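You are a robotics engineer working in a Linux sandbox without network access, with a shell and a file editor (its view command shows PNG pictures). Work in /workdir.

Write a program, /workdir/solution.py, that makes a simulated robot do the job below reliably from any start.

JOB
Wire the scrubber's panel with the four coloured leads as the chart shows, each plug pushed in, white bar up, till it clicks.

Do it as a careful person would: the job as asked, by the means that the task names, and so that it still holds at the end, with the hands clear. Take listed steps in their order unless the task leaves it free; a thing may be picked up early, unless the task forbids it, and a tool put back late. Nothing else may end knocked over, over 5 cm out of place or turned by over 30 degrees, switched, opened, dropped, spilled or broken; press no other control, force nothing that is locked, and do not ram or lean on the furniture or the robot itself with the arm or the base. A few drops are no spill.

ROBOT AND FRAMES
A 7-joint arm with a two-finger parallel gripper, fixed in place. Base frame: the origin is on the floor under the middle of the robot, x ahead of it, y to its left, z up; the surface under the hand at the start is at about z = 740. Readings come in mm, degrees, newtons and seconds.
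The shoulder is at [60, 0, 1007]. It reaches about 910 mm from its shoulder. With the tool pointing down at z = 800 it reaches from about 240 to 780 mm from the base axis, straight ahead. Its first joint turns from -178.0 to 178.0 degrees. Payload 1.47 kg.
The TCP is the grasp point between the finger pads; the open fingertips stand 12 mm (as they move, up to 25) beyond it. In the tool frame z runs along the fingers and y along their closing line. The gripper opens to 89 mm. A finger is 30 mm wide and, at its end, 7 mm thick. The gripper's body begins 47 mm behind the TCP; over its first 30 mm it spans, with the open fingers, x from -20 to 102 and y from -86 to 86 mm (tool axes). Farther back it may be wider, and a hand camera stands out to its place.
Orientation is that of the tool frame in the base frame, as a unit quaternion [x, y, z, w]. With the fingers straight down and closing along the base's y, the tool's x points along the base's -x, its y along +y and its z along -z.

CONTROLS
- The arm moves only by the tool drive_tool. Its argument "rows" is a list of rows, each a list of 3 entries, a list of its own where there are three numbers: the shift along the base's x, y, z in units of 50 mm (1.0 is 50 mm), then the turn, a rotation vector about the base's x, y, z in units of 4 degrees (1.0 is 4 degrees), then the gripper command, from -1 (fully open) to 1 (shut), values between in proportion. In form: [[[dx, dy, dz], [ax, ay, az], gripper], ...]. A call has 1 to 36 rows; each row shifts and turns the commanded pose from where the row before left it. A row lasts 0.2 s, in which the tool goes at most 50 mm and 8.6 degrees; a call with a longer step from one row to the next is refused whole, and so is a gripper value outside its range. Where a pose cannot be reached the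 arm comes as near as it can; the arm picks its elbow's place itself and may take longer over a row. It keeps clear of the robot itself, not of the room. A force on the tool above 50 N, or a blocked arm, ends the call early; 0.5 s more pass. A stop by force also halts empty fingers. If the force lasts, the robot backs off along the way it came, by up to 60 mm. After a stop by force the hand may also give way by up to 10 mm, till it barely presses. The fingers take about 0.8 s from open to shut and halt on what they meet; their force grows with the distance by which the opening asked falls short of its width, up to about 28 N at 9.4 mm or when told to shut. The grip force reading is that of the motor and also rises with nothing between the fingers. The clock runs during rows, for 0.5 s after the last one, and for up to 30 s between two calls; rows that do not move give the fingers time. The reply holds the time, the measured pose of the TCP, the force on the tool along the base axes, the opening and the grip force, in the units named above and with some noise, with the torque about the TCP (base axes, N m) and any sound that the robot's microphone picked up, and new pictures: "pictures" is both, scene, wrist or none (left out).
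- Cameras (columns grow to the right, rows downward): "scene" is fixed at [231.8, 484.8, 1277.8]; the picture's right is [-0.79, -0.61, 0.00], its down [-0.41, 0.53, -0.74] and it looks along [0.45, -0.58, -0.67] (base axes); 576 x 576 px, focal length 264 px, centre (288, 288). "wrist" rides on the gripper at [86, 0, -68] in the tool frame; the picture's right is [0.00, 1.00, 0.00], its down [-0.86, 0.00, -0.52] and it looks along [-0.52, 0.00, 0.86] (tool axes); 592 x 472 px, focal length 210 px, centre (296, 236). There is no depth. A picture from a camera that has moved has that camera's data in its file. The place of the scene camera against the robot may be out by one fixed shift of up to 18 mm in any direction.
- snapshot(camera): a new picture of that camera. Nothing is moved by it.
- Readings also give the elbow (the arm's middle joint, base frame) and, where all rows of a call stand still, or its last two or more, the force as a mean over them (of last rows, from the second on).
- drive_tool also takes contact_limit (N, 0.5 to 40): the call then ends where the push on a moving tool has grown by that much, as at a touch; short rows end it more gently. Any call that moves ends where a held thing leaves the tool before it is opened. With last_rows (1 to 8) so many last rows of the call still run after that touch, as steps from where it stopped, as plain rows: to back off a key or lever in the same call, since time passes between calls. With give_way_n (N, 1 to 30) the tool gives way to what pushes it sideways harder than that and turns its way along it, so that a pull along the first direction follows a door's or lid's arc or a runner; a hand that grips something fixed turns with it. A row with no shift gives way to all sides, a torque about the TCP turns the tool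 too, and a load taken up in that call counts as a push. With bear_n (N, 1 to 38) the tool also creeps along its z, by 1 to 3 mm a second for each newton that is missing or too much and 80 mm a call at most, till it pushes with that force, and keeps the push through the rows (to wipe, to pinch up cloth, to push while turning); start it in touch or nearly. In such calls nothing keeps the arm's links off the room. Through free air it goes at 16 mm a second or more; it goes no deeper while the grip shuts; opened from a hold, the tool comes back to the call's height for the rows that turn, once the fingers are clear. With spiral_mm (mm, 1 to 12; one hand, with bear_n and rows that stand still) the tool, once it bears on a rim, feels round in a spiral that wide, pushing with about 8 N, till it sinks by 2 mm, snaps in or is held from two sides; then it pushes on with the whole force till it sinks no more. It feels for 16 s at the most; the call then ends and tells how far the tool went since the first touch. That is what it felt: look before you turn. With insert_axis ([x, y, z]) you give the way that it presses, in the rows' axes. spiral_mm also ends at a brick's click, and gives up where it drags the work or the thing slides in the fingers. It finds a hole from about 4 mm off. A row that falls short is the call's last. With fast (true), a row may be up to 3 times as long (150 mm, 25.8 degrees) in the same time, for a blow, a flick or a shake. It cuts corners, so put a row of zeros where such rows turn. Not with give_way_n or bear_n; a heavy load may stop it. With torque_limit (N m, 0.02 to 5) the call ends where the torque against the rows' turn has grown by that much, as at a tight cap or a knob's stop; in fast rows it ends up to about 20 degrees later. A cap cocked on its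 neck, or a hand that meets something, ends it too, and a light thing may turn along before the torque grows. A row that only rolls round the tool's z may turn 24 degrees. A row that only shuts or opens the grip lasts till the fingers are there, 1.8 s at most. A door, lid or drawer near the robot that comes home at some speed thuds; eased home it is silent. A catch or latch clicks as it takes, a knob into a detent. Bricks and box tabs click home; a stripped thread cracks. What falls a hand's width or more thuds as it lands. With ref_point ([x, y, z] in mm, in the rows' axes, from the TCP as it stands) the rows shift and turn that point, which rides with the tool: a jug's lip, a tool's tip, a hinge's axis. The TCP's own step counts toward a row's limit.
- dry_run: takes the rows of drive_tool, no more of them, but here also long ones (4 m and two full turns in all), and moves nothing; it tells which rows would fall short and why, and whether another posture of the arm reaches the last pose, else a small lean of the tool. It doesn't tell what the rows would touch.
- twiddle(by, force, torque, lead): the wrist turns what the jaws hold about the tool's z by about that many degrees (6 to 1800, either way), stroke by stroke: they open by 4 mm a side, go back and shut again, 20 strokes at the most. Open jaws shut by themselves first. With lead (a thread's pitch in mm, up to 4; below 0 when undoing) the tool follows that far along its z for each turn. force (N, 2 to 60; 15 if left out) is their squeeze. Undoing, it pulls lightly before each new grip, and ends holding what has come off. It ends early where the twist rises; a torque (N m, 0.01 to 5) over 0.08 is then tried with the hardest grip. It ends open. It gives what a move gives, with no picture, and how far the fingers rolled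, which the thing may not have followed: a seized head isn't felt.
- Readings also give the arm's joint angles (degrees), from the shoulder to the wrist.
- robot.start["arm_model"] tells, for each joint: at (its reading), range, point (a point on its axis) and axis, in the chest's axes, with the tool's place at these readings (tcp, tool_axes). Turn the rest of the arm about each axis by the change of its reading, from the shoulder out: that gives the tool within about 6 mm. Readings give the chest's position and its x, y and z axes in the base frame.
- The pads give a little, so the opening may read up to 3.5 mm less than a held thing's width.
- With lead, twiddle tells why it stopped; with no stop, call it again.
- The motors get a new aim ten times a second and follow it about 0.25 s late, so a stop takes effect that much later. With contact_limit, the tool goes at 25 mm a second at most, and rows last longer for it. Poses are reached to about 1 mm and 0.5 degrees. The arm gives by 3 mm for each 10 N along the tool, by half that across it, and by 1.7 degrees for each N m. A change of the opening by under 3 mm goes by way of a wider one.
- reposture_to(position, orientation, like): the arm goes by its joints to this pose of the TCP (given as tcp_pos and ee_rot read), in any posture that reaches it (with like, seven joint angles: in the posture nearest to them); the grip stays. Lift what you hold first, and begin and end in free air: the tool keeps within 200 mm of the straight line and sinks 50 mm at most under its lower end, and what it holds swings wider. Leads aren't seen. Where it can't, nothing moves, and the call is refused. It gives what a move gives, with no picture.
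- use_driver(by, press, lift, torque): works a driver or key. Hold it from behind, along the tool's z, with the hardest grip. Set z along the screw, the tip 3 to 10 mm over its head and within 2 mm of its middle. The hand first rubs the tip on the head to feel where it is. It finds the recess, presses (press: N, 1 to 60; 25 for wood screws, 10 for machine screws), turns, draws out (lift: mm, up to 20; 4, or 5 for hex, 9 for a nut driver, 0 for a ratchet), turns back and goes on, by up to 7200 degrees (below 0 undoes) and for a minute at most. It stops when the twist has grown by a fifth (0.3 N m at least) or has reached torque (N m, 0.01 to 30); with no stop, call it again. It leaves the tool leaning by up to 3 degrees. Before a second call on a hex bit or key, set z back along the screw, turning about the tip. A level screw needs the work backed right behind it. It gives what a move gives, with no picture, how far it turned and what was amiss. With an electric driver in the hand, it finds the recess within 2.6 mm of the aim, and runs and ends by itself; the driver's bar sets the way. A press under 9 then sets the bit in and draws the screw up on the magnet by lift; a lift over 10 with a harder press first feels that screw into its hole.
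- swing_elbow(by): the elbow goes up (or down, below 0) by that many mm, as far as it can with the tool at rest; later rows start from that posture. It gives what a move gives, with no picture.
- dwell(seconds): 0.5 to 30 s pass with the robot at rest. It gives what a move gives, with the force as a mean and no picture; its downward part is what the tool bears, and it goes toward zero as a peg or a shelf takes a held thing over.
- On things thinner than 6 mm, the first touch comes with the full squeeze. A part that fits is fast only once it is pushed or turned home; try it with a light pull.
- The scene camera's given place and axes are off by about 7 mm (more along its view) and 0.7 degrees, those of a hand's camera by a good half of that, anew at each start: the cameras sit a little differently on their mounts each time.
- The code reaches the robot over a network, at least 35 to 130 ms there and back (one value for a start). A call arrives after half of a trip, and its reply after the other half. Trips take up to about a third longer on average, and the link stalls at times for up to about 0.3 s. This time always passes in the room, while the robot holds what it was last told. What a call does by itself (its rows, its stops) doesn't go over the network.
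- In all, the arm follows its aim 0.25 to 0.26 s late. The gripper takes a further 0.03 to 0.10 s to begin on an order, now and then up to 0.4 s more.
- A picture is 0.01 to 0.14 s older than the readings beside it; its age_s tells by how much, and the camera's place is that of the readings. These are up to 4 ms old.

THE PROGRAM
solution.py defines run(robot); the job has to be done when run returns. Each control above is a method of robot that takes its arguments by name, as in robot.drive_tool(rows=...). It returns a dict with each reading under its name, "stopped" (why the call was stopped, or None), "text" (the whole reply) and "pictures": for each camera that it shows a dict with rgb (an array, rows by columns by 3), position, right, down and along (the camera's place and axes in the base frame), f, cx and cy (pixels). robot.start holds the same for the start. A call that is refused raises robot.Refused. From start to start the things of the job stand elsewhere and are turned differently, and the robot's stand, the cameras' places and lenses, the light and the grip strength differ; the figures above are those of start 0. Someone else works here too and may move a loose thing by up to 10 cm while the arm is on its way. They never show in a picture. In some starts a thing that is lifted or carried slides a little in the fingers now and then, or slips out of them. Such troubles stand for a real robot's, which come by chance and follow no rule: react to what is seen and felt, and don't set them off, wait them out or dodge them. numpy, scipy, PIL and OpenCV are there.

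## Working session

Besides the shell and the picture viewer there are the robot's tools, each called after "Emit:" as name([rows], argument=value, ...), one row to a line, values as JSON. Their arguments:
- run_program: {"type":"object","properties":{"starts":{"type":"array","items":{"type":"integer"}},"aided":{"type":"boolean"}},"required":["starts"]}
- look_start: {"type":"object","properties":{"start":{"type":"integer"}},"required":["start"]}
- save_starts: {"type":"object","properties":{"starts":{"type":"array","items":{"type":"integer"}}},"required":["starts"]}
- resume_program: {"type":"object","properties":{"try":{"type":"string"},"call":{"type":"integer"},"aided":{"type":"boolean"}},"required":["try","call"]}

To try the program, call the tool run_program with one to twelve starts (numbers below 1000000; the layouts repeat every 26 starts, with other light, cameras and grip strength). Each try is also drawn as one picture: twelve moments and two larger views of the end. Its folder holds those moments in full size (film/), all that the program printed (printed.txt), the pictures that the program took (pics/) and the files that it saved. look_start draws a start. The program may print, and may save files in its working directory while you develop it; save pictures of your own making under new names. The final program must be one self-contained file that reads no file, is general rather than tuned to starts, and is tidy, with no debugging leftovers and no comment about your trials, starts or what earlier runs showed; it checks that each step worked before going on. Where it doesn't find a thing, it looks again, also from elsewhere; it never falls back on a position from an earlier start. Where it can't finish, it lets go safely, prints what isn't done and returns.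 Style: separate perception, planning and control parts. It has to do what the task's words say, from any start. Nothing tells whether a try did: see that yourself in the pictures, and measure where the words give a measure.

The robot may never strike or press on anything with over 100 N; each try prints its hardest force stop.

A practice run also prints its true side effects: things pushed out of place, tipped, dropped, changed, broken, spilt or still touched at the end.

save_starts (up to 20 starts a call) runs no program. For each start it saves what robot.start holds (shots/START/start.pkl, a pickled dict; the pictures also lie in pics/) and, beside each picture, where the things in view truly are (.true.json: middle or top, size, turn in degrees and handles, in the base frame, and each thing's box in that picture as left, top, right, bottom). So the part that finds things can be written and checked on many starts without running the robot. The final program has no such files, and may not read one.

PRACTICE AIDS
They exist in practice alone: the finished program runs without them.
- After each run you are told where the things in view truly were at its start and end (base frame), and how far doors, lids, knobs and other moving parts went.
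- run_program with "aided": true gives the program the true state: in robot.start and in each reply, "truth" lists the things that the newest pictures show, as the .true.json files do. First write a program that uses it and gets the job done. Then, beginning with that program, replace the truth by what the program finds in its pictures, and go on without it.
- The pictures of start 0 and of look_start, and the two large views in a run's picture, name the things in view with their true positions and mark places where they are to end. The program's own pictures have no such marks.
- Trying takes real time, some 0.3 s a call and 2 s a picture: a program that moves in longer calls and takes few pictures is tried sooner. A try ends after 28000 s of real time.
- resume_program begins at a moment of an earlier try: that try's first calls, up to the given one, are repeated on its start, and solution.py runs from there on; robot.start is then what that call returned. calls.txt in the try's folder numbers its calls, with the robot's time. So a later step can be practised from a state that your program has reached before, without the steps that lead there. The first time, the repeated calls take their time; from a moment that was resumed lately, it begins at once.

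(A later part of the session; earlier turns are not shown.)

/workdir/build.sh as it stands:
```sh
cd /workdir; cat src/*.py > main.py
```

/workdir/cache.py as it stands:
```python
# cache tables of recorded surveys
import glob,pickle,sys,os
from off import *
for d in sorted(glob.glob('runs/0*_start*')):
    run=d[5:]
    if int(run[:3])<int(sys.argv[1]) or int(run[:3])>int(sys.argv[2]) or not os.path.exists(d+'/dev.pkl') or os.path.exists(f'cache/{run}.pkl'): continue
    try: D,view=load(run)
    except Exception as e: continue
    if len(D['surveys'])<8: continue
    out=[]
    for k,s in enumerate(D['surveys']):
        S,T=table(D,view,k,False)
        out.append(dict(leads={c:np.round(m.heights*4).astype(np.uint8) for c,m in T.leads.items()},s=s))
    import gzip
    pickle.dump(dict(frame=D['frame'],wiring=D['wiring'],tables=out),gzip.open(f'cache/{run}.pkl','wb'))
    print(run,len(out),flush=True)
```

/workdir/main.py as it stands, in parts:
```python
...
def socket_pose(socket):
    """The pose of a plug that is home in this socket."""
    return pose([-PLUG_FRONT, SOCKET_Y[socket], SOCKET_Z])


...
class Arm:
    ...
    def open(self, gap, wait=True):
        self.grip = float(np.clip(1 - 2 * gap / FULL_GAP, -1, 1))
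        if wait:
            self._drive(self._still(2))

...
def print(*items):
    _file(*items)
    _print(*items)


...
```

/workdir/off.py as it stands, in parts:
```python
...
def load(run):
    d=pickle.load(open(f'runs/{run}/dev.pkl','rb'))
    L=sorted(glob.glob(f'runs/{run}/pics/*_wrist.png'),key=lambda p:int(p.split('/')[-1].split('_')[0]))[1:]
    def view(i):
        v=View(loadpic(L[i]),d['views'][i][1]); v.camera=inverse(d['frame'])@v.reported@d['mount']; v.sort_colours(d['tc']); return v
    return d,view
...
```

Emit:
resume_program(try="029_start107", call=50)

```text
start 107: the program ran to its end; ended at 163 s after 33 calls; force stops 0; side effects: wp red a is still touched; picture: runs/030_start107/film.png
truly, at the start (base frame, mm): red lead middle [322.0, 334.0, 743.0]; red plug middle [415.0, 421.0, 748.0], turned -158.0 degrees; red plug middle [448.0, 322.0, 748.0], turned -157.0 degrees; blue lead middle [232.0, 449.0, 743.0]; blue plug middle [290.0, 561.0, 748.0], turned -142.0 degrees; blue plug middle [355.0, 479.0, 748.0], turned -137.0 degrees; yellow lead middle [522.0, 184.0, 745.0]; yellow plug middle [612.0, 270.0, 748.0], turned -116.0 degrees; yellow plug middle [650.0, 173.0, 748.0], turned 74.0 degrees; green lead middle [420.0, 205.0, 743.0]; green plug middle [519.0, 283.0, 748.0], turned -165.0 degrees; green plug middle [544.0, 182.0, 748.0], turned -170.0 degrees
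truly, at the end (base frame, mm): red lead middle [314.0, 415.0, 753.0]; red plug middle [369.0, 567.0, 780.0], turned -30.0 degrees; red plug middle [450.0, 327.0, 748.0], turned 87.0 degrees; blue lead middle [232.0, 449.0, 743.0]; blue plug middle [290.0, 561.0, 748.0], turned -142.0 degrees; blue plug middle [355.0, 479.0, 748.0], turned -139.0 degrees; yellow lead middle [522.0, 184.0, 745.0]; yellow plug middle [612.0, 270.0, 748.0], turned -116.0 degrees; yellow plug middle [650.0, 173.0, 748.0], turned 74.0 degrees; green lead middle [420.0, 205.0, 743.0]; green plug middle [519.0, 283.0, 748.0], turned -165.0 degrees; green plug middle [544.0, 182.0, 748.0], turned -170.0 degrees; wiring chart middle [792.0, 573.0, 910.0], turned -44.0 degrees
start [-1.3 -0.   0.8] F [ 0.1  0.7 -0.1] 
pull 3.0 [-1.3 -0.1  0.7] F [ 6.3  1.8 -1.8] 
 opened [-1.3 -0.1  0.7] F [ 0.1 -0.1  0.2] 
 closed [-1.3 -0.1  0.7] F [-0.1  0.7  0.3] 
 touch2 [-1.3 -0.1  0.7] F [-0.2 -0.5  0. ] 
 push14 [-1.3 -0.1  0.8] F [-0.5  0.2  0.8] 
 rest [-1.3 -0.1  0.8] F [-0.6 -0.5  0. ] 
pull 4.0 [-1.4 -0.1  0.7] F [ 9.9  1.4 -0.2] 
 opened [-1.3 -0.   0.7] F [-0.6 -0.4  0.1] 
 closed [-1.3 -0.   0.7] F [-0.8 -0.5  0. ] 
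 touch2 [-1.4 -0.1  0.7] F [-1.1  0.4  0.2] 
 push14 [-1.3 -0.1  0.8] F [-0.6  0.3  0.7] 
 rest [-1.3 -0.1  0.8] F [-0.1 -0.4  1. ] 
pull 5.0 [-2.2 -0.3  0.7] F [8.8 3.7 0.2] 
 opened [-2.2 -0.1  0.7] F [ 0.2 -0.1 -1.3] 
 closed [-2.2 -0.2  0.7] F [ 0.4  0.2 -0.3] 
 touch2 [-2.2 -0.1  0.7] F [-0.3 -0.  -0.1] 
 push14 [-1.2 -0.2  1.1] F [-1.1  0.6 -0.7] 
 rest [-1.2 -0.1  1. ] F [-0.8 -0.6  2.1] 
pull 6.5 [-3.4 -0.1  0.5] F [8.4 1.6 0. ] 
 opened [-3.4 -0.1  0.5] F [0.8 0.  0.2] 
 closed [-3.4 -0.1  0.5] F [-1.1 -1.  -0.4] 
 touch2 [-3.5 -0.1  0.6] F [ 0.8  0.4 -0.8] 
 push14 [-1.3 -0.1  0.9] F [-0.4  0.4  0.7] 
 rest [-1.3 -0.1  0.8] F [-1.1 -0.   0. ]
```

```bash
cd /workdir && sh build.sh && export OMP_NUM_THREADS=1; (timeout 500 python cache.py 29 29 > c1.txt 2>&1 &) ; cat > fin.py <<'E'
import sys,glob,pickle,numpy as np
from main import *
import builtins; print=builtins.print
for d in sorted(glob.glob('runs/0*_start*')):
    if int(d[5:8])<int(sys.argv[1]): continue
    try: D=pickle.load(open(d+'/dev.pkl','rb'))
    except Exception: continue
    if len(D['surveys'])<8: continue
    S=D['surveys'][-1]['seated']; o={s:p[:3,3]-socket_pose(s)[:3,3] for s,(c,p,m) in S.items()}
    med=np.median([v[0] for v in o.values()])
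    odd=[(s,np.round([v[0]-med,v[1],v[2]],1).tolist()) for s,v in sorted(o.items()) if v[0]-med<-0.8 or abs(v[1])>1.0 or abs(v[2])>1.6]
    if odd or len(S)<8: print(d[5:],len(S),odd)
E
python fin.py 16
```

```text
016_start16 8 [(2, [-0.9, -0.2, -0.0])]
016_start22 7 []
016_start23 8 [(0, [-1.1, -0.4, 0.1])]
016_start25 8 [(2, [-2.6, -0.9, -0.0])]
019_start22 8 [(6, [-0.9, 0.0, 0.1])]
020_start50 8 [(2, [-0.9, -0.0, 0.7]), (3, [-0.3, 0.3, 1.7])]
025_start54 8 [(4, [-1.2, -1.0, -0.5])]
025_start56 8 [(2, [-1.2, -1.3, -0.4])]
025_start92 8 [(2, [-2.1, -1.4, 0.3]), (4, [-1.4, 0.1, 0.7])]
026_start31 8 [(0, [0.3, -1.4, -1.0]), (5, [-1.3, 1.7, 1.5]), (7, [0.2, 1.4, -1.2])]
029_start91 8 [(4, [-1.1, -2.1, 1.6])]
```

```bash
cd /workdir && ls && wc -l src/*.py && cat src/d_planning.py
```

```text
__pycache__
ba.py
base.py
build.sh
c1.txt
cache
cache.py
cal0.npy
ch1.py
ch2.py
ch3.py
ch4.py
ch5.py
ch6.py
clasp.py
cmp.py
crop.py
cs.py
d0a.pkl
d0b.pkl
d1a.pkl
d1b.pkl
d2a.pkl
d2b.pkl
dec.py
drags.py
e1.py
e2.py
e3.py
e4.py
ed.py
ends.py
exp.sh
f0.txt
f1.txt
fake.py
fin.py
final.py
final.sh
flat.py
h1.py
h2.py
h3.py
inhand.py
knock.py
lay.py
lays.py
lg.sh
lint.py
log.txt
main.py
main_pre.py
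mont.py
off.py
ortho.py
panels.pkl
pics
ps.py
pts0.npy
rect.py
rect2.py
rect3.py
rect4.py
refind.py
rs.sh
runs
sc.py
sheet.py
shots
so.py
solution.py
src
src_v1
src_v2
src_v3
src_v4
src_v5
src_v6
src_v7
src_v8
src_v8pre
start0
sub.py
t1.py
t2.py
t3.py
t4.py
tools.py
v
vs.py
x1.py
x2.py
x3.py
x4.py
x5.py
x6.py
x7.py
x8.py
  131 src/a_model.py
  261 src/b_perception.py
  499 src/c_plugs.py
  599 src/d_planning.py
  493 src/e_control.py
   69 src/z_dev.py
 2052 total


# ======================================================================================
# Planning
# ======================================================================================

CARRY_Z = 70.0          # a carried plug passes over those that are already in
HAUL_Z = 165.0          # a cable held this high lifts a plug that hung over the table's edge clear
SAFE_Z = 150.0          # at this height the hand passes over the whole panel
LEAD_SPAN = 340.0       # how far apart a lead's plugs may be without a pull on its cable
NOSE_UP = 3.0           # how far a plug's nose is raised as it meets the socket
DETOUR = 10.0           # the cost of handling a plug once more before it can be put in


class Reach:
    """What the arm can reach.

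    The last joint's stop lies just where the camera faces the robot, so the wrist is always
    wound to one side (+1 or -1) of it, and gets only a little past the stop by swinging the elbow.
    """

    UPPER_ARM, FOREARM, FOREARM_KINK, WRIST_OFFSET, WRIST_TO_TCP = 297.7, 351.2, 12.75, 76.0, 247.0

    def __init__(self, panel, side):
        self.panel, self.side = panel, side
        self.shoulder = transform(inverse(panel), SHOULDER)

    def slack(self, hand, side):
        """Positive if the arm reaches this pose with room to spare; in about degrees."""
        turns = -side * np.radians(np.arange(8.0, 150, 6))
        outward = np.outer(np.cos(turns), hand[:3, 0]) + np.outer(np.sin(turns), hand[:3, 1])
        arm = hand[:3, 3] + self.WRIST_TO_TCP * hand[:3, 2] - self.WRIST_OFFSET * outward - self.shoulder
        length = np.linalg.norm(arm, axis=1)
        cosine = (self.FOREARM ** 2 + length ** 2 - self.UPPER_ARM ** 2) / (2 * self.FOREARM * length)
        swing = np.degrees(np.arccos(np.clip(cosine, -1, 1))) + self.FOREARM_KINK
        across = (np.cross(outward, hand[:3, 2]) * arm).sum(axis=1)
        needed = np.abs(np.degrees(np.arctan2(across, (outward * arm).sum(axis=1))))
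        return np.minimum.reduce([0.82 * swing - needed, (638 - length) / 2, (length - 200) / 2]).max()

    def choose_side(self, hands):
        """The side that serves all these poses best, and its cost (infinite if neither does)."""
        costs = {}
        for side in (self.side, -self.side):
            slack = min(self.slack(hand, side) for hand in hands)
            costs[side] = np.inf if slack <= 0 else 0.4 * max(0, 6 - slack) + 0.5 * (side != self.side)
        side = min(costs, key=costs.get)
        return side, costs[side]

    def bearing(self, place):
        """The direction from the shoulder to this place."""
        offset = place - self.shoulder
        return np.degrees(np.arctan2(offset[1], offset[0]))

    def overhead(self, hand, side):
        """This pose at the safe height, and drawn toward the shoulder if that is too far out."""
        lifted = shifted(hand, [0, 0, max(0, SAFE_Z - hand[2, 3])])
        inward = -direction(self.bearing(hand[:3, 3]))
        choices = [shifted(lifted, back * inward) for back in range(0, 61, 15)]
        return next((choice for choice in choices if self.slack(choice, side) > 2), lifted)

    def viewpoint(self, camera, yaw, pitch):
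        """A pose of the hand that brings the camera as nearly as can be to this place and turn."""
        bearing = self.bearing(camera)
        toward = np.sign(wrap(bearing + 30 * self.side - yaw))
        changes = itertools.product(range(0, 121, 6), range(0, 31, 6), range(-80, 241, 40))
        for turn, lean, nearer in sorted(changes, key=lambda c: c[0] + 2 * c[1] + abs(c[2])):
            eye = pose(camera - nearer * direction(bearing), yaw + toward * turn, pitch + lean)
            hand = eye @ pose(-CAMERA_IN_HAND)
            if self.slack(hand, self.side) > 3:
                return hand
        return None


def survey_viewpoints(table, effort, first, all_sockets):
    """Places for the camera (x, y, z, yaw, pitch) along the part of the panel where work is left.

    With more effort they are spread more widely, and lie elsewhere.
    """
    places = [plug.place for plug in table.loose]
    ys = [y for socket, y in enumerate(SOCKET_Y) if socket not in table.seated] + [y for _, y, _ in places]
    if effort or first:
        ys = [side * (340 + 50 * min(effort, 3)) for side in (-1, 1)]
    ends = [SOCKET_Y[0], SOCKET_Y[-1]] if all_sockets or not ys else [min(ys) - 40, max(ys) + 40]
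    low, high = min(ys + ends), max(ys + ends)
    count = max(3, int(np.ceil((high - low) / 170)) + 1)
    xs, z = ((-220, -120), 240) if effort < 2 else (((-90, -180), 200), ((-200, -300), 260))[effort % 2]
    viewpoints = []
    for index, y in enumerate((low + high) / 2 + np.linspace(-0.5, 0.5, count) * max(high - low, 220)):
        nearest = min((place[0] for place in places if abs(place[1] - y) < 200), default=0)
        x = xs[(index + effort) % 2]
        viewpoints.append((min(x, nearest + 10 - 0.7 * (max(xs) - x)), y, z, 0, 0))
    return viewpoints


# ---- What is in the way --------------------------------------------------------------

@functools.lru_cache(maxsize=None)
def hand_underside(gap):
    """Points all over the undersides of the hand's parts, and points between the fingertips."""
    body = [((-22, 22), (-gap / 2 - 54, gap / 2 + 54), (42,)), ((-104, -20), (-28, 28), (46,)),
            ((-60, 60), (-60, 60), (85,)), ((-100, 100), (-100, 100), (190,))]
    points = []
    for (x0, x1), (y0, y1), (z, *_) in finger_boxes(gap) + body:
        step = 2.5 if z < -10 else 6.0 if z < 50 else 20.0
        xs, ys = (np.linspace(a, b, int((b - a) / step) + 2) for a, b in ((x0, x1), (y0, y1)))
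        points.append(plane_grid(xs, ys, z).reshape(-1, 3))
    between = plane_grid(np.linspace(-15, 15, 13), np.linspace(-gap / 2, gap / 2, 13), -FINGER_LENGTH)
    return np.concatenate(points), between.reshape(-1, 3)


def backed_off(hand):
    """The pose from which the fingers slide down over what they are to hold."""
    return shifted(hand, 22 * np.cross(direction(heading(hand)), hand[:3, 1]))


def plug_outline(plug, margin=0.0):
    """Corner points around a plug, from its tip to its tail."""
    wide, high = PLUG_HALF_WIDTH + margin, PLUG_HALF_HEIGHT
    return transform(plug, np.concatenate([
        corners((PLUG_BACK - margin, PLUG_TIP + margin), (-wide, wide), (-high, high)),
        corners((PLUG_TAIL - margin,), (-3 - margin, 3 + margin), (0,))]))


@functools.lru_cache(maxsize=None)
def panel_heights():
    panel = HeightMap()
    panel.add(corners((1, 200), (-344, 344), (7,)))
    panel.add(corners((LABEL_X - 3, 200), (-333, 333), (92,)))
    panel.add(corners((48, 200), (-333, 333), (140,)))
    panel.add(corners((170, 200), (-720, 720), (400,)))
    for y in SOCKET_Y:
        panel.add(corners((-1, LABEL_X), (y - 17, y + 17), (SOCKET_Z + 15,)))
    return panel.heights


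def brink(spot):
    """The cost of leaving something at this pose for its being near the table's front edge."""
    return (max(0, TABLE_FRONT + 100 - spot[0, 3]) / 20) ** 3


class Surroundings:
    """What is in the hand's way when it handles one plug: solid things, and cables that give."""

    def __init__(self, table, plug):
        self.table, self.plug = table, plug
        self.solid = HeightMap(panel_heights().copy())
        for other in table.loose + list(table.seated.values()):
            if other is not plug:
                self.solid.add(plug_outline(other.pose, 0.5))
        self.own_cable = trace_cable(table.leads[plug.colour], plug)
        own = table.leads[plug.colour].heights.copy()
        own[self.solid.outline(plug_outline(plug.pose, 6))] = 0
        for piece in [plug.pose @ pose([PLUG_TAIL - 6, 0, 0])] + self.own_cable:
            own[self.solid.outline(transform(piece, corners((-7, 7), (-7, 7), (0,))))] = 0
        others = [lead.heights for colour, lead in table.leads.items() if colour != plug.colour]
        self.cables = HeightMap(np.maximum.reduce(others + [own]))
        loops = [lead.heights for colour, lead in table.leads.items() if table.anchored(colour)]
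        self.loops = HeightMap(sum(loops, HeightMap().heights))

    def collides(self, hand, gap):
        """Whether the hand meets something solid at this pose or on its way straight down to it."""
        points = transform(hand, hand_underside(gap)[0])
        return bool((self.solid.at(points) > points[:, 2]).any())

    def snag(self, hand, gap):
        """The cost of the cables that the hand would press down or catch between its fingers."""
        if self.collides(hand, gap) or self.collides(backed_off(hand), gap):
            return np.inf
        pressed, caught = (np.maximum(self.cables.at(points) - points[:, 2] - 1, 0)
                           for points in (transform(hand, part) for part in hand_underside(gap)))
        return 0.3 * (np.minimum(pressed / 4, 1) + pressed / 20).sum() + 0.9 * np.minimum(caught / 4, 1).sum()

    def hooks(self, hands):
        """Whether the fingers, going through these poses, catch a lead that is in at both ends."""
        tips = np.concatenate([transform(hand, hand_underside(22.0)[1]) for hand in hands])
        return (self.loops.at(tips) > np.maximum(tips[:, 2] - 2, 0)).sum() > 4

    def cover(self):
        """The cost of the cables that would be lifted with the plug."""
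        top = plane_grid(np.arange(PLUG_TAIL - 6, PLUG_TIP, 2.5), np.arange(-7.5, 8, 2.5), 0).reshape(-1, 3)
        on_body = top[:, 0] > PLUG_BACK
        points, surface = transform(self.plug.pose, top), self.plug.place[2] + np.where(on_body, 7, 3)
        any_cable, loop = self.cables.at(points) > surface, self.loops.at(points) > surface
        return (any_cable * np.where(on_body, 1.2, 0.4) + 0.8 * loop).sum()

    def burden(self):
        """The cost of the other plugs that lie on this one's cable and would be scooped up by it."""
        lead, cost = self.table.leads[self.plug.colour], 0.0
        for other in self.table.loose:
            if other.colour != self.plug.colour and other.propped:
                heights = lead.heights[lead.outline(plug_outline(other.pose, 9))]
                if ((heights > 0) & (heights < other.place[2] + 4)).sum() > 5:
                    cost += DETOUR * np.clip(2 - distance(other.pose, self.plug.pose) / 130, 0.2, 1.2)
        return cost

    def overlying(self):
        """The leads that lie across this plug's cable."""
        around = plane_grid(np.arange(-4.0, 5, 2), np.arange(-4.0, 5, 2), 0).reshape(-1, 3)
        pieces = [self.plug.pose @ pose([PLUG_TAIL, 0, 0])] + self.own_cable
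        near = np.array([transform(piece, around) for piece in pieces])
        own = np.maximum(self.table.leads[self.plug.colour].at(near).max(axis=1), 4)
        return [lead for lead in self.table.leads.values() if (lead.at(near).max(axis=1) > own + 1).any()]

    def tangle(self, goal):
        """The cost of winding the cable round several leads, as the plug is carried back over them."""
        way = np.linspace(self.plug.place, goal[:3, 3], 120)
        count = sum(lead.at(way).any() for lead in self.overlying) if self.plug.place[2] < 20 else 0
        return 1.5 * DETOUR * max(0, count - 1)

    def clutter(self, spot):
        """The cost of having a plug lie at this pose."""
        points = transform(spot, plane_grid(np.arange(-30.0, 31, 4), np.arange(-28.0, 29, 4), 0).reshape(-1, 3))
        return 0.3 * (self.solid.at(points) > 0).sum() + 0.012 * self.cables.at(points).sum() + brink(spot)


# ---- Grasps --------------------------------------------------------------------------

@dataclass
class Grasp:
    plug: Plug
    hand: np.ndarray
    gap: float          # the opening with which the fingers come down
    cost: float
    part: str           # where the fingers go: "body", "boot" or "cable"
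    proper: bool = False    # whether the plug can be pushed home with this grasp

    def held(self):
        """The plug's pose in the hand once the fingers have squared its body."""
        held = inverse(self.hand) @ self.plug.pose
        forward = held[:3, 0] * [1, 0, 1] / np.hypot(held[0, 0], held[2, 0])
        side = np.abs(held[1, 1:3]).argmax()
        across = np.array([0.0, np.sign(held[1, 1 + side]), 0.0])
        axes = [across, np.cross(forward, across)] if side == 0 else [np.cross(across, forward), across]
        held[:3, :3], held[1, 3] = np.stack([forward] + axes, axis=1), 0
        return held

    def carrying(self, start, goal):
        """Poses of the hand that take the plug from under the sockets, up, along the panel, and down."""
        beneath = max(0, plug_outline(start)[:, 0].max() + 7) if abs(start[1, 3]) < SOCKET_Y[0] + 45 else 0
        freed = shifted(start, [-beneath, 0, 3])
        lifted, over = (shifted(end, [0, 0, max(CARRY_Z - end[2, 3], 15)]) for end in (freed, goal))
        away = [shifted(end, [min(0, -60 - end[0, 3]), 0, 0]) for end in (lifted, over)]
        return [plug @ inverse(self.held) for plug in (freed, lifted, *away, over, goal)]


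def hand_astride(place, yaw, gap, front, below, floor, lean=0.0, roll=0.0):
    """The hand astride a line through this place.

    Its fingers reach front past the place and below under it, but stay floor above the table.
    """
    axes = pose(yaw=yaw, roll=roll)[:3, :3]
    hand = pose(place, yaw, 0, roll) @ pose(pitch=lean)
    wide = gap / 2 + FINGER_THICKNESS
    tips = corners((-FINGER_HALF_WIDTH, FINGER_HALF_WIDTH), (-wide, wide), (-FINGER_LENGTH,))
    local = transform(pose(pitch=lean), tips)
    hand = shifted(hand, axes @ [front - local[:, 0].max(), 0, -below - local[:, 2].min()])
    return shifted(hand, axes[:, 2] * max(0, floor - transform(hand, tips)[:, 2].min()) / axes[2, 2])


def body_grasps(around, rolls=(0,)):
    """The ways to take a plug by its body that hit nothing solid, the best first."""
    plug = around.plug
    if plug.vague:
        return []
    pitch = plug.pitch if abs(plug.pitch) > 6 else 0.0
    rooms = ((15, 0), (10, 1), (6, 4))
    fronts = ((9.5, 0), (5, 1.5), (0, 4), (-6, 8), (18, 3), (28, 8))
    postures = ((0, 0), (0, 8), (0, 14), (0, 20), (180, 0))
< truncated lines 377-450 >
    return pose(spot[:3, 3], np.degrees(np.arctan2(chord[1], chord[0])) - np.sign(chord[1]) * bow)


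class Planner:
    """Chooses the next step from what lies on the table."""

    def __init__(self, reach, table, wiring, tried):
        """tried holds the earlier steps that did not bring a plug home; their like is avoided."""
        self.reach, self.table, self.wiring, self.tried = reach, table, wiring, tried

    def step(self, kind, grasp, path, cost, socket=None, further=()):
        """Makes a step, and adds the costs of its grasp and of reaching it all."""
        above = shifted(grasp.hand, [0, 0, 70])
        side, strain = self.reach.choose_side([grasp.hand, above, *path[-2:], *further])
        for old in self.tried:
            same_plug = distance(old.grasp.plug.pose, grasp.plug.pose) < 25
            if same_plug and (old.kind, old.grasp.part) == (kind, grasp.part):
                same_grasp = np.abs(old.grasp.hand - grasp.hand)[:3].dot([30, 30, 30, 1]).max() < 4
                cost += 2 + 3 * same_grasp + 2 * (distance(old.path[-1], path[-1]) < 40)
        return Step(kind, grasp, path, side, cost + grasp.cost + strain, socket, tuple(further))

    def insertion(self, around, grasps, socket):
        """The best of these grasps with which the arm also reaches the socket."""
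        best = None
        for grasp in grasps:
            if grasp.proper and (best is None or grasp.cost < best.cost):
                home = socket_pose(socket) @ inverse(grasp.held)
                entered, beyond = shifted(home, [-3, 0, 0]), shifted(home, [8, 0, 0])
                if not around.collides(entered, 22.0):
                    path = grasp.carrying(grasp.plug.pose, before_socket(socket))
                    best = cheapest([best, self.step("insert", grasp, path, 0, socket, [beyond])])
        return best

    def presses(self, socket):
        return sum(old.kind == "press" and old.socket == socket for old in self.tried)

    def pressing(self, socket):
        """Pushing a plug that sticks in its socket home, with the fingertips astride its boot."""
        if self.presses(socket) > 3:
            return None
        plug, gap, steps = self.table.seated[socket], 13.0, []
        around, home = Surroundings(self.table, plug), socket_pose(socket)
        for lean in (4, 10, 16, 22):
            pressed = hand_astride(home[:3, 3], 0, gap, PLUG_BACK, 1, 0, lean)
            hand = shifted(pressed, [min(plug.place[0] - home[0, 3], -3) - 6, 0, 0])
            grasp = Grasp(plug, hand, gap, 0.1 * lean + around.snag(hand, gap), "boot")
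            steps.append(self.step("press", grasp, [pressed], 0, socket, [shifted(pressed, [8, 0, 0])]))
        return cheapest(steps)

    def putting_down(self, grasp, start):
        """The path that lays a plug, which is held at this pose before a socket, on a free place near by."""
        around, paths = Surroundings(self.table, grasp.plug), []
        for x, y in itertools.product(range(-160, -59, 20), range(-100, 101, 20)):
            spot = pose([x, start[1, 3] + y, PLUG_HALF_HEIGHT + 1.5])
            path = grasp.carrying(start, spot)
            strain = max(0, 3 - self.reach.slack(path[-1], self.reach.side))
            paths.append((around.clutter(spot) + 0.015 * distance(spot, start) + strain, path))
        return min(paths, key=lambda path: path[0])[1]

    def prospect(self, errand, around, spot):
        """The cost of having the plug lie at this pose, from where it has to be put in later.

        A cable from a seated plug that is left in a hairpin would spring out over the table's edge.
        """
        hairpin = 0.0
        if errand.anchored:
            hairpin = max(0, 150 - abs(spot[1, 3] - errand.partner[1, 3])) * max(0, -80 - spot[0, 3]) / 400
            spot = sprung_back(spot, errand.partner)
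        plug = Plug(errand.plug.colour, spot, 1.0)
        hands = {lean: hand_astride(plug.place, heading(spot), 36, 9.5, 7.5, 1.5, lean) for lean in (0, 14, 20)}
        grasps = [Grasp(plug, hand, 36, 0.1 * lean, "body", True) for lean, hand in hands.items()]
        onward = self.insertion(around, grasps, errand.socket)
        far = distance(spot, socket_pose(errand.socket))
        taut = max(0, distance(spot, errand.partner) - LEAD_SPAN)
        return around.clutter(spot) + (onward.cost if onward else DETOUR) + 0.01 * far + 0.1 * taut + hairpin

    def laying(self, errand, around, grasps):
        """Carrying the plug to a free place.

        One that does not lie bar up is let go half turned over; its cable does the rest.
        """
        plug = errand.plug
        face = 90 * round(plug.roll / 90)
        releases = [(3.5 - turn / 10, pose([0, 0, 12], roll=face - turn * np.sign(face))) for turn in (35, 10)]
        releases = releases if face else [(0, pose([0, 0, 1.5]))]
        spots = [pose([x, SOCKET_Y[errand.socket] + y, PLUG_HALF_HEIGHT], yaw) for x, y, yaw in
                 itertools.product(range(-220, -69, 30), range(-150, 151, 30), range(-45, 46, 15))]
        side_of_partner = np.sign(plug.place[1] - errand.partner[1, 3])
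        spots = [spot for spot in spots if (spot[1, 3] - errand.partner[1, 3]) * side_of_partner > 50]
        spots.sort(key=lambda spot: around.clutter(spot) + 0.01 * distance(spot, plug.pose)
                   + 0.02 * abs(heading(spot)))
        spots = sorted(((self.prospect(errand, around, spot), spot) for spot in spots[:80]), key=lambda s: s[0])
        best = None
        for grasp in grasps if spots else ():
            if best and grasp.cost + spots[0][0] >= best.cost:
                break
            if self.reach.choose_side([grasp.hand])[1] < np.inf:
                for (cost, spot), (extra, release) in itertools.product(spots[:30], releases):
                    path = grasp.carrying(plug.pose, spot @ release)
                    best = cheapest([best, self.step("lay", grasp, path, cost + extra)])
        return best

    def drag(self, around, grasp, way, length, outlook):
        """Drawing a grasp so far this way; None if the plug would not follow as planned.

        A long pull, or one on the cable far from the plug, has to go along the cable.
        """
        chord = (grasp.hand - grasp.plug.pose)[:3, 3]
        lengthwise = grasp.part == "cable" and chord @ way >= 0.88 * np.linalg.norm(chord)
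        if not lengthwise and (length > 120 or np.linalg.norm(chord) > STIFF_LENGTH):
            return None
        sweep = [shifted(grasp.hand, back * way + [0, 0, 5]) for back in range(0, length + 1, 15)]
        snags = sum(around.snag(hand, 22.0 if grasp.part == "body" else 5.0) for hand in sweep[1:])
        cost = outlook + 0.15 * snags + 2 * DETOUR * around.hooks(sweep[1:]) + 0.5 * brink(sweep[-1])
        hanging = max(0, transform(grasp.hand, hand_underside(grasp.gap)[0])[:, 2].min() - 8)
        return self.step("drag", grasp, [sweep[0], sweep[-1], shifted(sweep[-1], [0, 0, -4 - hanging])], cost)

    def dragging(self, errand, around, grasps):
        """Drawing the plug backward over the table, by its body or its cable, from under other things."""
        plug = errand.plug
        grasps = [grasp for grasp in grasps if self.reach.choose_side([grasp.hand])[1] < np.inf]
        grasps.sort(key=lambda grasp: grasp.cost)
        far = [grasp for grasp in grasps[8:] if distance(grasp.hand, plug.pose) > STIFF_LENGTH]
        yaw = heading(around.own_cable[0] if plug.vague and around.own_cable else plug.pose)
        steps = []
        for turn, length in itertools.product(range(-90, 91, 30), (45, 75, 105, 150)) if grasps else ():
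            way = -direction(yaw + turn)
            spot = pose([*(plug.place + length * way)[:2], PLUG_HALF_HEIGHT], yaw)
            outlook = self.prospect(errand, around, spot) + 0.02 * abs(turn) + 0.01 * length
            steps += [self.drag(around, grasp, way, length, outlook) for grasp in grasps[:8] + far[:3]]
        return cheapest(steps)

    def hauling(self, anchor, socket):
        """Fetching a plug that hangs over the table's edge, by the cable from its seated partner.

        The plug is lifted and lands before its socket; the hand draws back as it lays the cable down.
        """
        course = trace_cable(self.table.leads[anchor.colour], anchor, 300)
        course = [piece for piece in course if TABLE_FRONT + 5 < piece[0, 3] < TABLE_FRONT + 30]
        if not course:
            return None
        end = Plug(anchor.colour, course[-1] @ pose([PLUG_TAIL, 0, 0], 180), 1.0)
        inward = 0.3 * (anchor.place - end.place)
        raised = shifted(end.pose, [inward[0], inward[1], HAUL_Z - end.place[2]])
        toward = np.sign(SOCKET_Y[socket] - anchor.place[1])
        swing = ((-200, 105, HAUL_Z, 0.5), (-100, 185, HAUL_Z, 1), (-215, 130, 14, 1), (-215, 130, 4, 1))
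        grasps, steps = cable_grasps(Surroundings(self.table, end)), []
        for grasp, turn in itertools.product(grasps[:12], (100, 80, 60)):
            pieces = [pose([x, anchor.place[1] + toward * y, z], 180 - toward * turn * share)
                      for x, y, z, share in swing]
            path = [piece @ inverse(grasp.held) for piece in [raised] + pieces]
            steps.append(self.step("haul", grasp, path, 0.1 * (100 - turn)))
        return cheapest(steps)

    def remedy(self, errand, around):
        """A step that makes it easier to put this plug in."""
        grasps = body_grasps(around, rolls=(0, -8, 8, -15, 15))
        drag = self.dragging(errand, around, grasps + cable_grasps(around))
        lay = self.laying(errand, around, grasps)
        log("         drag", drag and (drag.cost, drag.grasp.cost, drag.grasp.hand[:3, 3].round(), drag.path[-1][:3, 3].round()), "lay", lay and lay.cost, len(around.overlying))
        if drag:
            drag.cost += 2.0 if errand.plug.upright else DETOUR
        if lay:
            lay.cost += around.cover() + around.burden() + around.tangle(lay.path[-1])
        return cheapest([drag, lay])

    def errands(self):
        """Gives each loose plug its socket, left to left, so that no lead gets a loop."""
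        errands = []
        for colour in COLOURS:
            sockets = [socket for socket, wanted in enumerate(self.wiring) if wanted == colour]
            empty = [socket for socket in sockets if socket not in self.table.seated]
            loose = [plug for plug in self.table.loose if plug.colour == colour]
            loose.sort(key=lambda plug: -transform(plug.pose, [-70, 0, 0])[1])
            if len(loose) == len(empty) == 2:
                errands += [Errand(loose[end], empty[end], loose[1 - end].pose) for end in (0, 1)]
            elif loose and empty:
                socket = min(empty, key=lambda socket: abs(SOCKET_Y[socket] - loose[0].place[1]))
                errands.append(Errand(loose[0], socket, socket_pose(sum(sockets) - socket), len(empty) == 1))
        return errands

    def next_step(self):
        """The most promising step for the plugs that are not in, or None."""
        errands = self.errands()
        lost = set(range(len(SOCKET_Y))) - set(self.table.seated) - {errand.socket for errand in errands}
        best = cheapest(self.hauling(anchor, socket) for socket in lost
                        for anchor in self.table.seated.values() if anchor.colour == self.wiring[socket])
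        options = []
        for errand, regret in zip(errands, regrets(errands)):
            around = Surroundings(self.table, errand.plug)
            step = self.insertion(around, body_grasps(around), errand.socket)
            log("      option", errand.plug.colour, errand.socket, "regret %.1f cover %.1f burden %.1f" % (regret, around.cover(), around.burden()), step and round(float(step.cost), 1))
            if step:
                step.cost += regret + around.cover() + around.burden() + around.tangle(step.path[-1])
            options.append((regret, errand, around))
            best = cheapest([best, step])
        for regret, errand, around in sorted(options, key=lambda option: option[0]):
            if best is None or best.cost > DETOUR + regret + 3:
                step = self.remedy(errand, around)
                log("      remedy", errand.plug.colour, errand.socket, step and (step.kind, step.grasp.part, round(float(step.cost), 1)))
                if step:
                    step.cost = DETOUR + regret + 0.6 * step.cost
                best = cheapest([best, step])
        return best


# ---- The order of the plugs ----------------------------------------------------------

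def cable_course(one, other):
    """Points of a curve along which a cable will roughly lie, with its plugs at these poses."""
    t = np.linspace(0, 1, 40)[:, None]
    for bulge in range(300, 0, -15):
        a, b, c, d = (transform(plug, [PLUG_TAIL - back, 0, 0])[:2]
                      for plug, back in ((one, 0), (one, bulge), (other, bulge), (other, 0)))
        points = (1 - t) ** 3 * a + 3 * (1 - t) ** 2 * t * b + 3 * (1 - t) * t ** 2 * c + t ** 3 * d
        if np.linalg.norm(np.diff(points, axis=0), axis=1).sum() < CABLE_LENGTH - 10:
            break
    return points


def regrets(errands):
    """For each errand: how much more trouble is to be expected in all if it is done first.

    Trouble comes where a plug is carried past its partner (a loop), where it drags its partner
    along, and where a cable comes to lie across a plug that has yet to be taken.
    """
    everything = frozenset(range(len(errands)))
    leads = {frozenset(i for i in everything if errands[i].plug.colour == colour) for colour in COLOURS}

    @functools.lru_cache(maxsize=None)
    def covering(moved):
        first, *second = (errands[i] for i in moved)
        other_end = socket_pose(second[0].socket) if second else first.partner
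        course = cable_course(socket_pose(first.socket), other_end)
        gaps = [np.linalg.norm(course - errand.plug.place[:2], axis=1).min() for errand in errands]
        return DETOUR * (1.8 if second or first.anchored else 1.0) * np.exp(-(np.array(gaps) / 30) ** 2)

    def trouble(index, done):
        errand, cost = errands[index], 0.0
        for lead in leads:
            if lead & done and index not in lead:
                cost += covering(lead & done)[index]
            elif index in lead and len(lead - done) == 2:
                start, goal = np.array([errand.plug.place[1], SOCKET_Y[errand.socket]]) - errand.partner[1, 3]
                cost += 3 * DETOUR * np.clip((20 - goal * np.sign(start)) / 50, 0, 1)
                cost += 0.03 * max(0, distance(socket_pose(errand.socket), errand.partner) - LEAD_SPAN)
        return cost

    @functools.lru_cache(maxsize=None)
    def still_to_come(done):
        return min((trouble(i, done) + still_to_come(done | {i}) for i in everything - done), default=0.0)

    nothing = frozenset()
    least = still_to_come(nothing)
    return [trouble(i, nothing) + still_to_come(frozenset([i])) - least for i in range(len(errands))]
```

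```bash
cd /workdir && sed -n 255,345p src/d_planning.py; cat fin.py clasp.py dec.py cache.py; ls cache | tail -20; ls runs | tail -30
```

```text
    wide = gap / 2 + FINGER_THICKNESS
    tips = corners((-FINGER_HALF_WIDTH, FINGER_HALF_WIDTH), (-wide, wide), (-FINGER_LENGTH,))
    local = transform(pose(pitch=lean), tips)
    hand = shifted(hand, axes @ [front - local[:, 0].max(), 0, -below - local[:, 2].min()])
    return shifted(hand, axes[:, 2] * max(0, floor - transform(hand, tips)[:, 2].min()) / axes[2, 2])


def body_grasps(around, rolls=(0,)):
    """The ways to take a plug by its body that hit nothing solid, the best first."""
    plug = around.plug
    if plug.vague:
        return []
    pitch = plug.pitch if abs(plug.pitch) > 6 else 0.0
    rooms = ((15, 0), (10, 1), (6, 4))
    fronts = ((9.5, 0), (5, 1.5), (0, 4), (-6, 8), (18, 3), (28, 8))
    postures = ((0, 0), (0, 8), (0, 14), (0, 20), (180, 0))
    found = []
    for (room, room_cost), (front, front_cost), (back, lean), roll, tip in itertools.product(
            rooms, fronts, postures, {plug.tilt + roll for roll in rolls} | {plug.tilt / 2}, (1.5, 6.0)):
        askew = abs(roll - plug.tilt)
        if (lean > 10 or askew) and (tip > 2 or front < 5):
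            continue
        gap = plug.width + room
        sense = -1 if back else 1
        hand = hand_astride(plug.place, heading(plug.pose) + back, gap, front, plug.half_height + 1 - tip,
                            tip, lean + sense * pitch, sense * roll)
        shallow = max(0, -transform(inverse(hand), plug.place)[2] - FINGER_LENGTH + 2.5)
        cost = room_cost + front_cost + 0.4 * (tip - 1.5) + 0.1 * lean + 0.3 * askew + 1.5 * shallow
        proper = plug.upright and not back and 0 <= front < 10 and askew < 5
        found.append(Grasp(plug, hand, gap, cost + around.snag(hand, gap), "body", proper))
    return sorted((grasp for grasp in found if grasp.cost < np.inf), key=lambda grasp: grasp.cost)


def cable_grasps(around):
    """The ways to take a plug's cable that hit nothing solid, the best first.

    A cable's height is only roughly known, so it is best to reach far below it.
    Far from the plug it is taken only if it runs straight, since a pull would merely unbend it.
    """
    found = []
    for index, piece in list(enumerate(around.own_cable))[2::2]:
        arc = (index + 1) * CABLE_STEP - PLUG_TAIL
        if arc > STIFF_LENGTH and distance(piece, around.plug.pose) < 0.95 * arc:
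            break
        depths = [(22, 0), (8, 4)] if piece[2, 3] > 10 else [(22, 0)]
        for gap, back, roll, (below, risk) in itertools.product((22.0, 14.0), (0, 180), (0, -10, 10), depths):
            yaw = heading(piece) + back
            hand = hand_astride(piece[:3, 3], yaw, gap, FINGER_HALF_WIDTH, below, 0.3, roll=roll)
            cost = 2 + 0.25 * index + 0.3 * (22 - gap) + 0.5 * abs(roll) + 2 * bool(back) + risk
            found.append(Grasp(around.plug, hand, gap, cost + around.snag(hand, gap), "cable"))
    return sorted((grasp for grasp in found if grasp.cost < np.inf), key=lambda grasp: grasp.cost)


# ---- Steps ---------------------------------------------------------------------------

@dataclass
class Errand:
    """A loose plug, the socket that it is meant for, and the pose of its lead's other plug."""
    plug: Plug
    socket: int
    partner: np.ndarray
    anchored: bool = False      # whether that other plug is in its socket


@dataclass
class Step:
    """Take hold and follow a path; then push the plug into a socket, or just let go."""
    kind: str
    grasp: Grasp
    path: list
    side: int
    cost: float
    socket: int = None
    further: tuple = ()     # poses after the path that the arm has to reach in order to push


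def cheapest(steps):
    possible = [step for step in steps if step and step.cost < np.inf]
    return min(possible, key=lambda step: step.cost, default=None)


def before_socket(socket):
    """The pose from which a plug is pushed in. Its nose points a little up, as the push tips it down."""
    return socket_pose(socket) @ pose([PLUG_TIP - 21, 0, 0.6], pitch=NOSE_UP) @ pose([-PLUG_TIP, 0, 0])


def sprung_back(spot, anchor):
    """How a plug laid at this pose comes to lie, as the cable from its seated partner turns it."""
    chord = (spot - anchor)[:2, 3]
    bow = np.clip(103 - 0.22 * np.linalg.norm(chord), 0, 90)
    return pose(spot[:3, 3], np.degrees(np.arctan2(chord[1], chord[0])) - np.sign(chord[1]) * bow)
import sys,glob,pickle,numpy as np
from main import *
import builtins; print=builtins.print
for d in sorted(glob.glob('runs/0*_start*')):
    if int(d[5:8])<int(sys.argv[1]): continue
    try: D=pickle.load(open(d+'/dev.pkl','rb'))
    except Exception: continue
    if len(D['surveys'])<8: continue
    S=D['surveys'][-1]['seated']; o={s:p[:3,3]-socket_pose(s)[:3,3] for s,(c,p,m) in S.items()}
    med=np.median([v[0] for v in o.values()])
    odd=[(s,np.round([v[0]-med,v[1],v[2]],1).tolist()) for s,v in sorted(o.items()) if v[0]-med<-0.8 or abs(v[1])>1.0 or abs(v[2])>1.6]
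    if odd or len(S)<8: print(d[5:],len(S),odd)
import glob,pickle,gzip,sys,re,numpy as np
from main import *
import main; main._file=lambda *a:None
import builtins; print=builtins.print
def tables(run):
    C=pickle.load(gzip.open(f'cache/{run}.pkl'))
    for t in C['tables']:
        s=t['s']
        yield C,s,Table({c:HeightMap(h.astype(np.float32)/4) for c,h in t['leads'].items()},[Plug(*p) for p in s['loose']],{n:Plug(*p) for n,p in s['seated'].items()})
def clasps(T,plug,goal):
    course=trace_cable(T.leads[plug.colour],plug,240)
    way=np.linspace(plug.place,goal,120); out=[]
    own=T.leads[plug.colour]
    for c,lead in T.leads.items():
        if c==plug.colour: continue
        passes=ndimage.label(ndimage.binary_closing(lead.at(way)>0,iterations=3))[1]
        pts=np.array([transform(plug.pose,[x,0,0]) for x in (-14,-20)]+[p[:3,3] for p in course])
        pts=np.concatenate([np.linspace(a,b,3,endpoint=False) for a,b in zip(pts,pts[1:])])
        hit=np.flatnonzero(lead.at(pts)>0)
        if len(hit) and passes:
            near=pts[hit[0]]+plane_grid(np.arange(-12,13,2.),np.arange(-12,13,2.),0).reshape(-1,3)
            a,b=lead.at(near),own.at(near)
            out.append((c,passes,int(hit[0]*2),round(float(np.median(a[a>0])-np.median(b[b>0]))) if (b>0).any() and (a>0).any() else None,T.anchored(c)))
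    return out
if __name__=='__main__':
  for f in sorted(glob.glob('cache/*.pkl')):
    run=f[6:-4]; L=open(f'runs/{run}/log.txt').read().split('\n')
    steps={}; k=-1
    for i,l in enumerate(L):
        if l.startswith('SURVEY'): k=int(l.split()[1])
        if l.startswith('STEP insert') or l.startswith('STEP lay'): steps[k]=[l,'']
        if l.startswith('Setb') and k in steps: steps[k][1]=l[14:70]
    for k,(C,s,T) in enumerate(tables(run)):
        if k in steps:
            l=steps[k][0]; col=l.split()[2]; hand=np.array(re.search(r'hand \[(.*?)\]',l).group(1).split(),float); to=np.array(re.search(r'to \[(.*?)\]',l).group(1).split(),float)
            plug=min((p for p in T.loose if p.colour==col),key=lambda p:np.linalg.norm(p.place-hand))
            r=clasps(T,plug,to)
            if r: print(run,k,l.split()[1],col,l.split()[5],plug.place.round()[:2],r,steps[k][1])
# dec.py out [run k ...] : planner decisions on cached surveys
import sys,glob,pickle,time
from clasp import *
out={}; sel=sys.argv[2:]
if sel and not sel[0].startswith('%'): main._file=builtins.print
for n,f in enumerate(sorted(glob.glob('cache/*.pkl'))):
    run=f[6:-4]
    if sel and (n%2!=int(sel[0][1]) if sel[0].startswith('%') else run!=sel[0]): continue
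    for k,(C,s,T) in enumerate(tables(run)):
        if not T.loose or (sel[1:] and str(k) not in sel[1:]): continue
        st=Planner(Reach(C['frame'],s['side']),T,C['wiring'],[]).next_step()
        out[run,k]=st and (st.kind,st.grasp.plug.colour,st.grasp.part,st.socket,st.grasp.gap,st.grasp.hand[:3,3].round().tolist(),st.path[-1][:3,3].round().tolist(),round(float(st.cost),1))
        if sel[1:]: print(k,out[run,k])
pickle.dump(out,open(sys.argv[1],'wb'))
# cache tables of recorded surveys
import glob,pickle,sys,os
from off import *
for d in sorted(glob.glob('runs/0*_start*')):
    run=d[5:]
    if int(run[:3])<int(sys.argv[1]) or int(run[:3])>int(sys.argv[2]) or not os.path.exists(d+'/dev.pkl') or os.path.exists(f'cache/{run}.pkl'): continue
    try: D,view=load(run)
    except Exception as e: continue
    if len(D['surveys'])<8: continue
    out=[]
    for k,s in enumerate(D['surveys']):
        S,T=table(D,view,k,False)
        out.append(dict(leads={c:np.round(m.heights*4).astype(np.uint8) for c,m in T.leads.items()},s=s))
    import gzip
    pickle.dump(dict(frame=D['frame'],wiring=D['wiring'],tables=out),gzip.open(f'cache/{run}.pkl','wb'))
    print(run,len(out),flush=True)
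025_start73.pkl
025_start74.pkl
025_start76.pkl
025_start77.pkl
025_start81.pkl
025_start92.pkl
026_start26.pkl
026_start31.pkl
026_start32.pkl
026_start34.pkl
026_start35.pkl
026_start36.pkl
026_start41.pkl
026_start42.pkl
026_start43.pkl
026_start44.pkl
026_start45.pkl
026_start59.pkl
029_start100.pkl
029_start102.pkl
025_start77
025_start81
025_start92
026_start26
026_start31
026_start32
026_start34
026_start35
026_start36
026_start41
026_start42
026_start43
026_start44
026_start45
026_start59
027_start59
028_start59
029_start100
029_start102
029_start103
029_start107
029_start118
029_start46
029_start49
029_start57
029_start68
029_start80
029_start89
029_start91
030_start107
```

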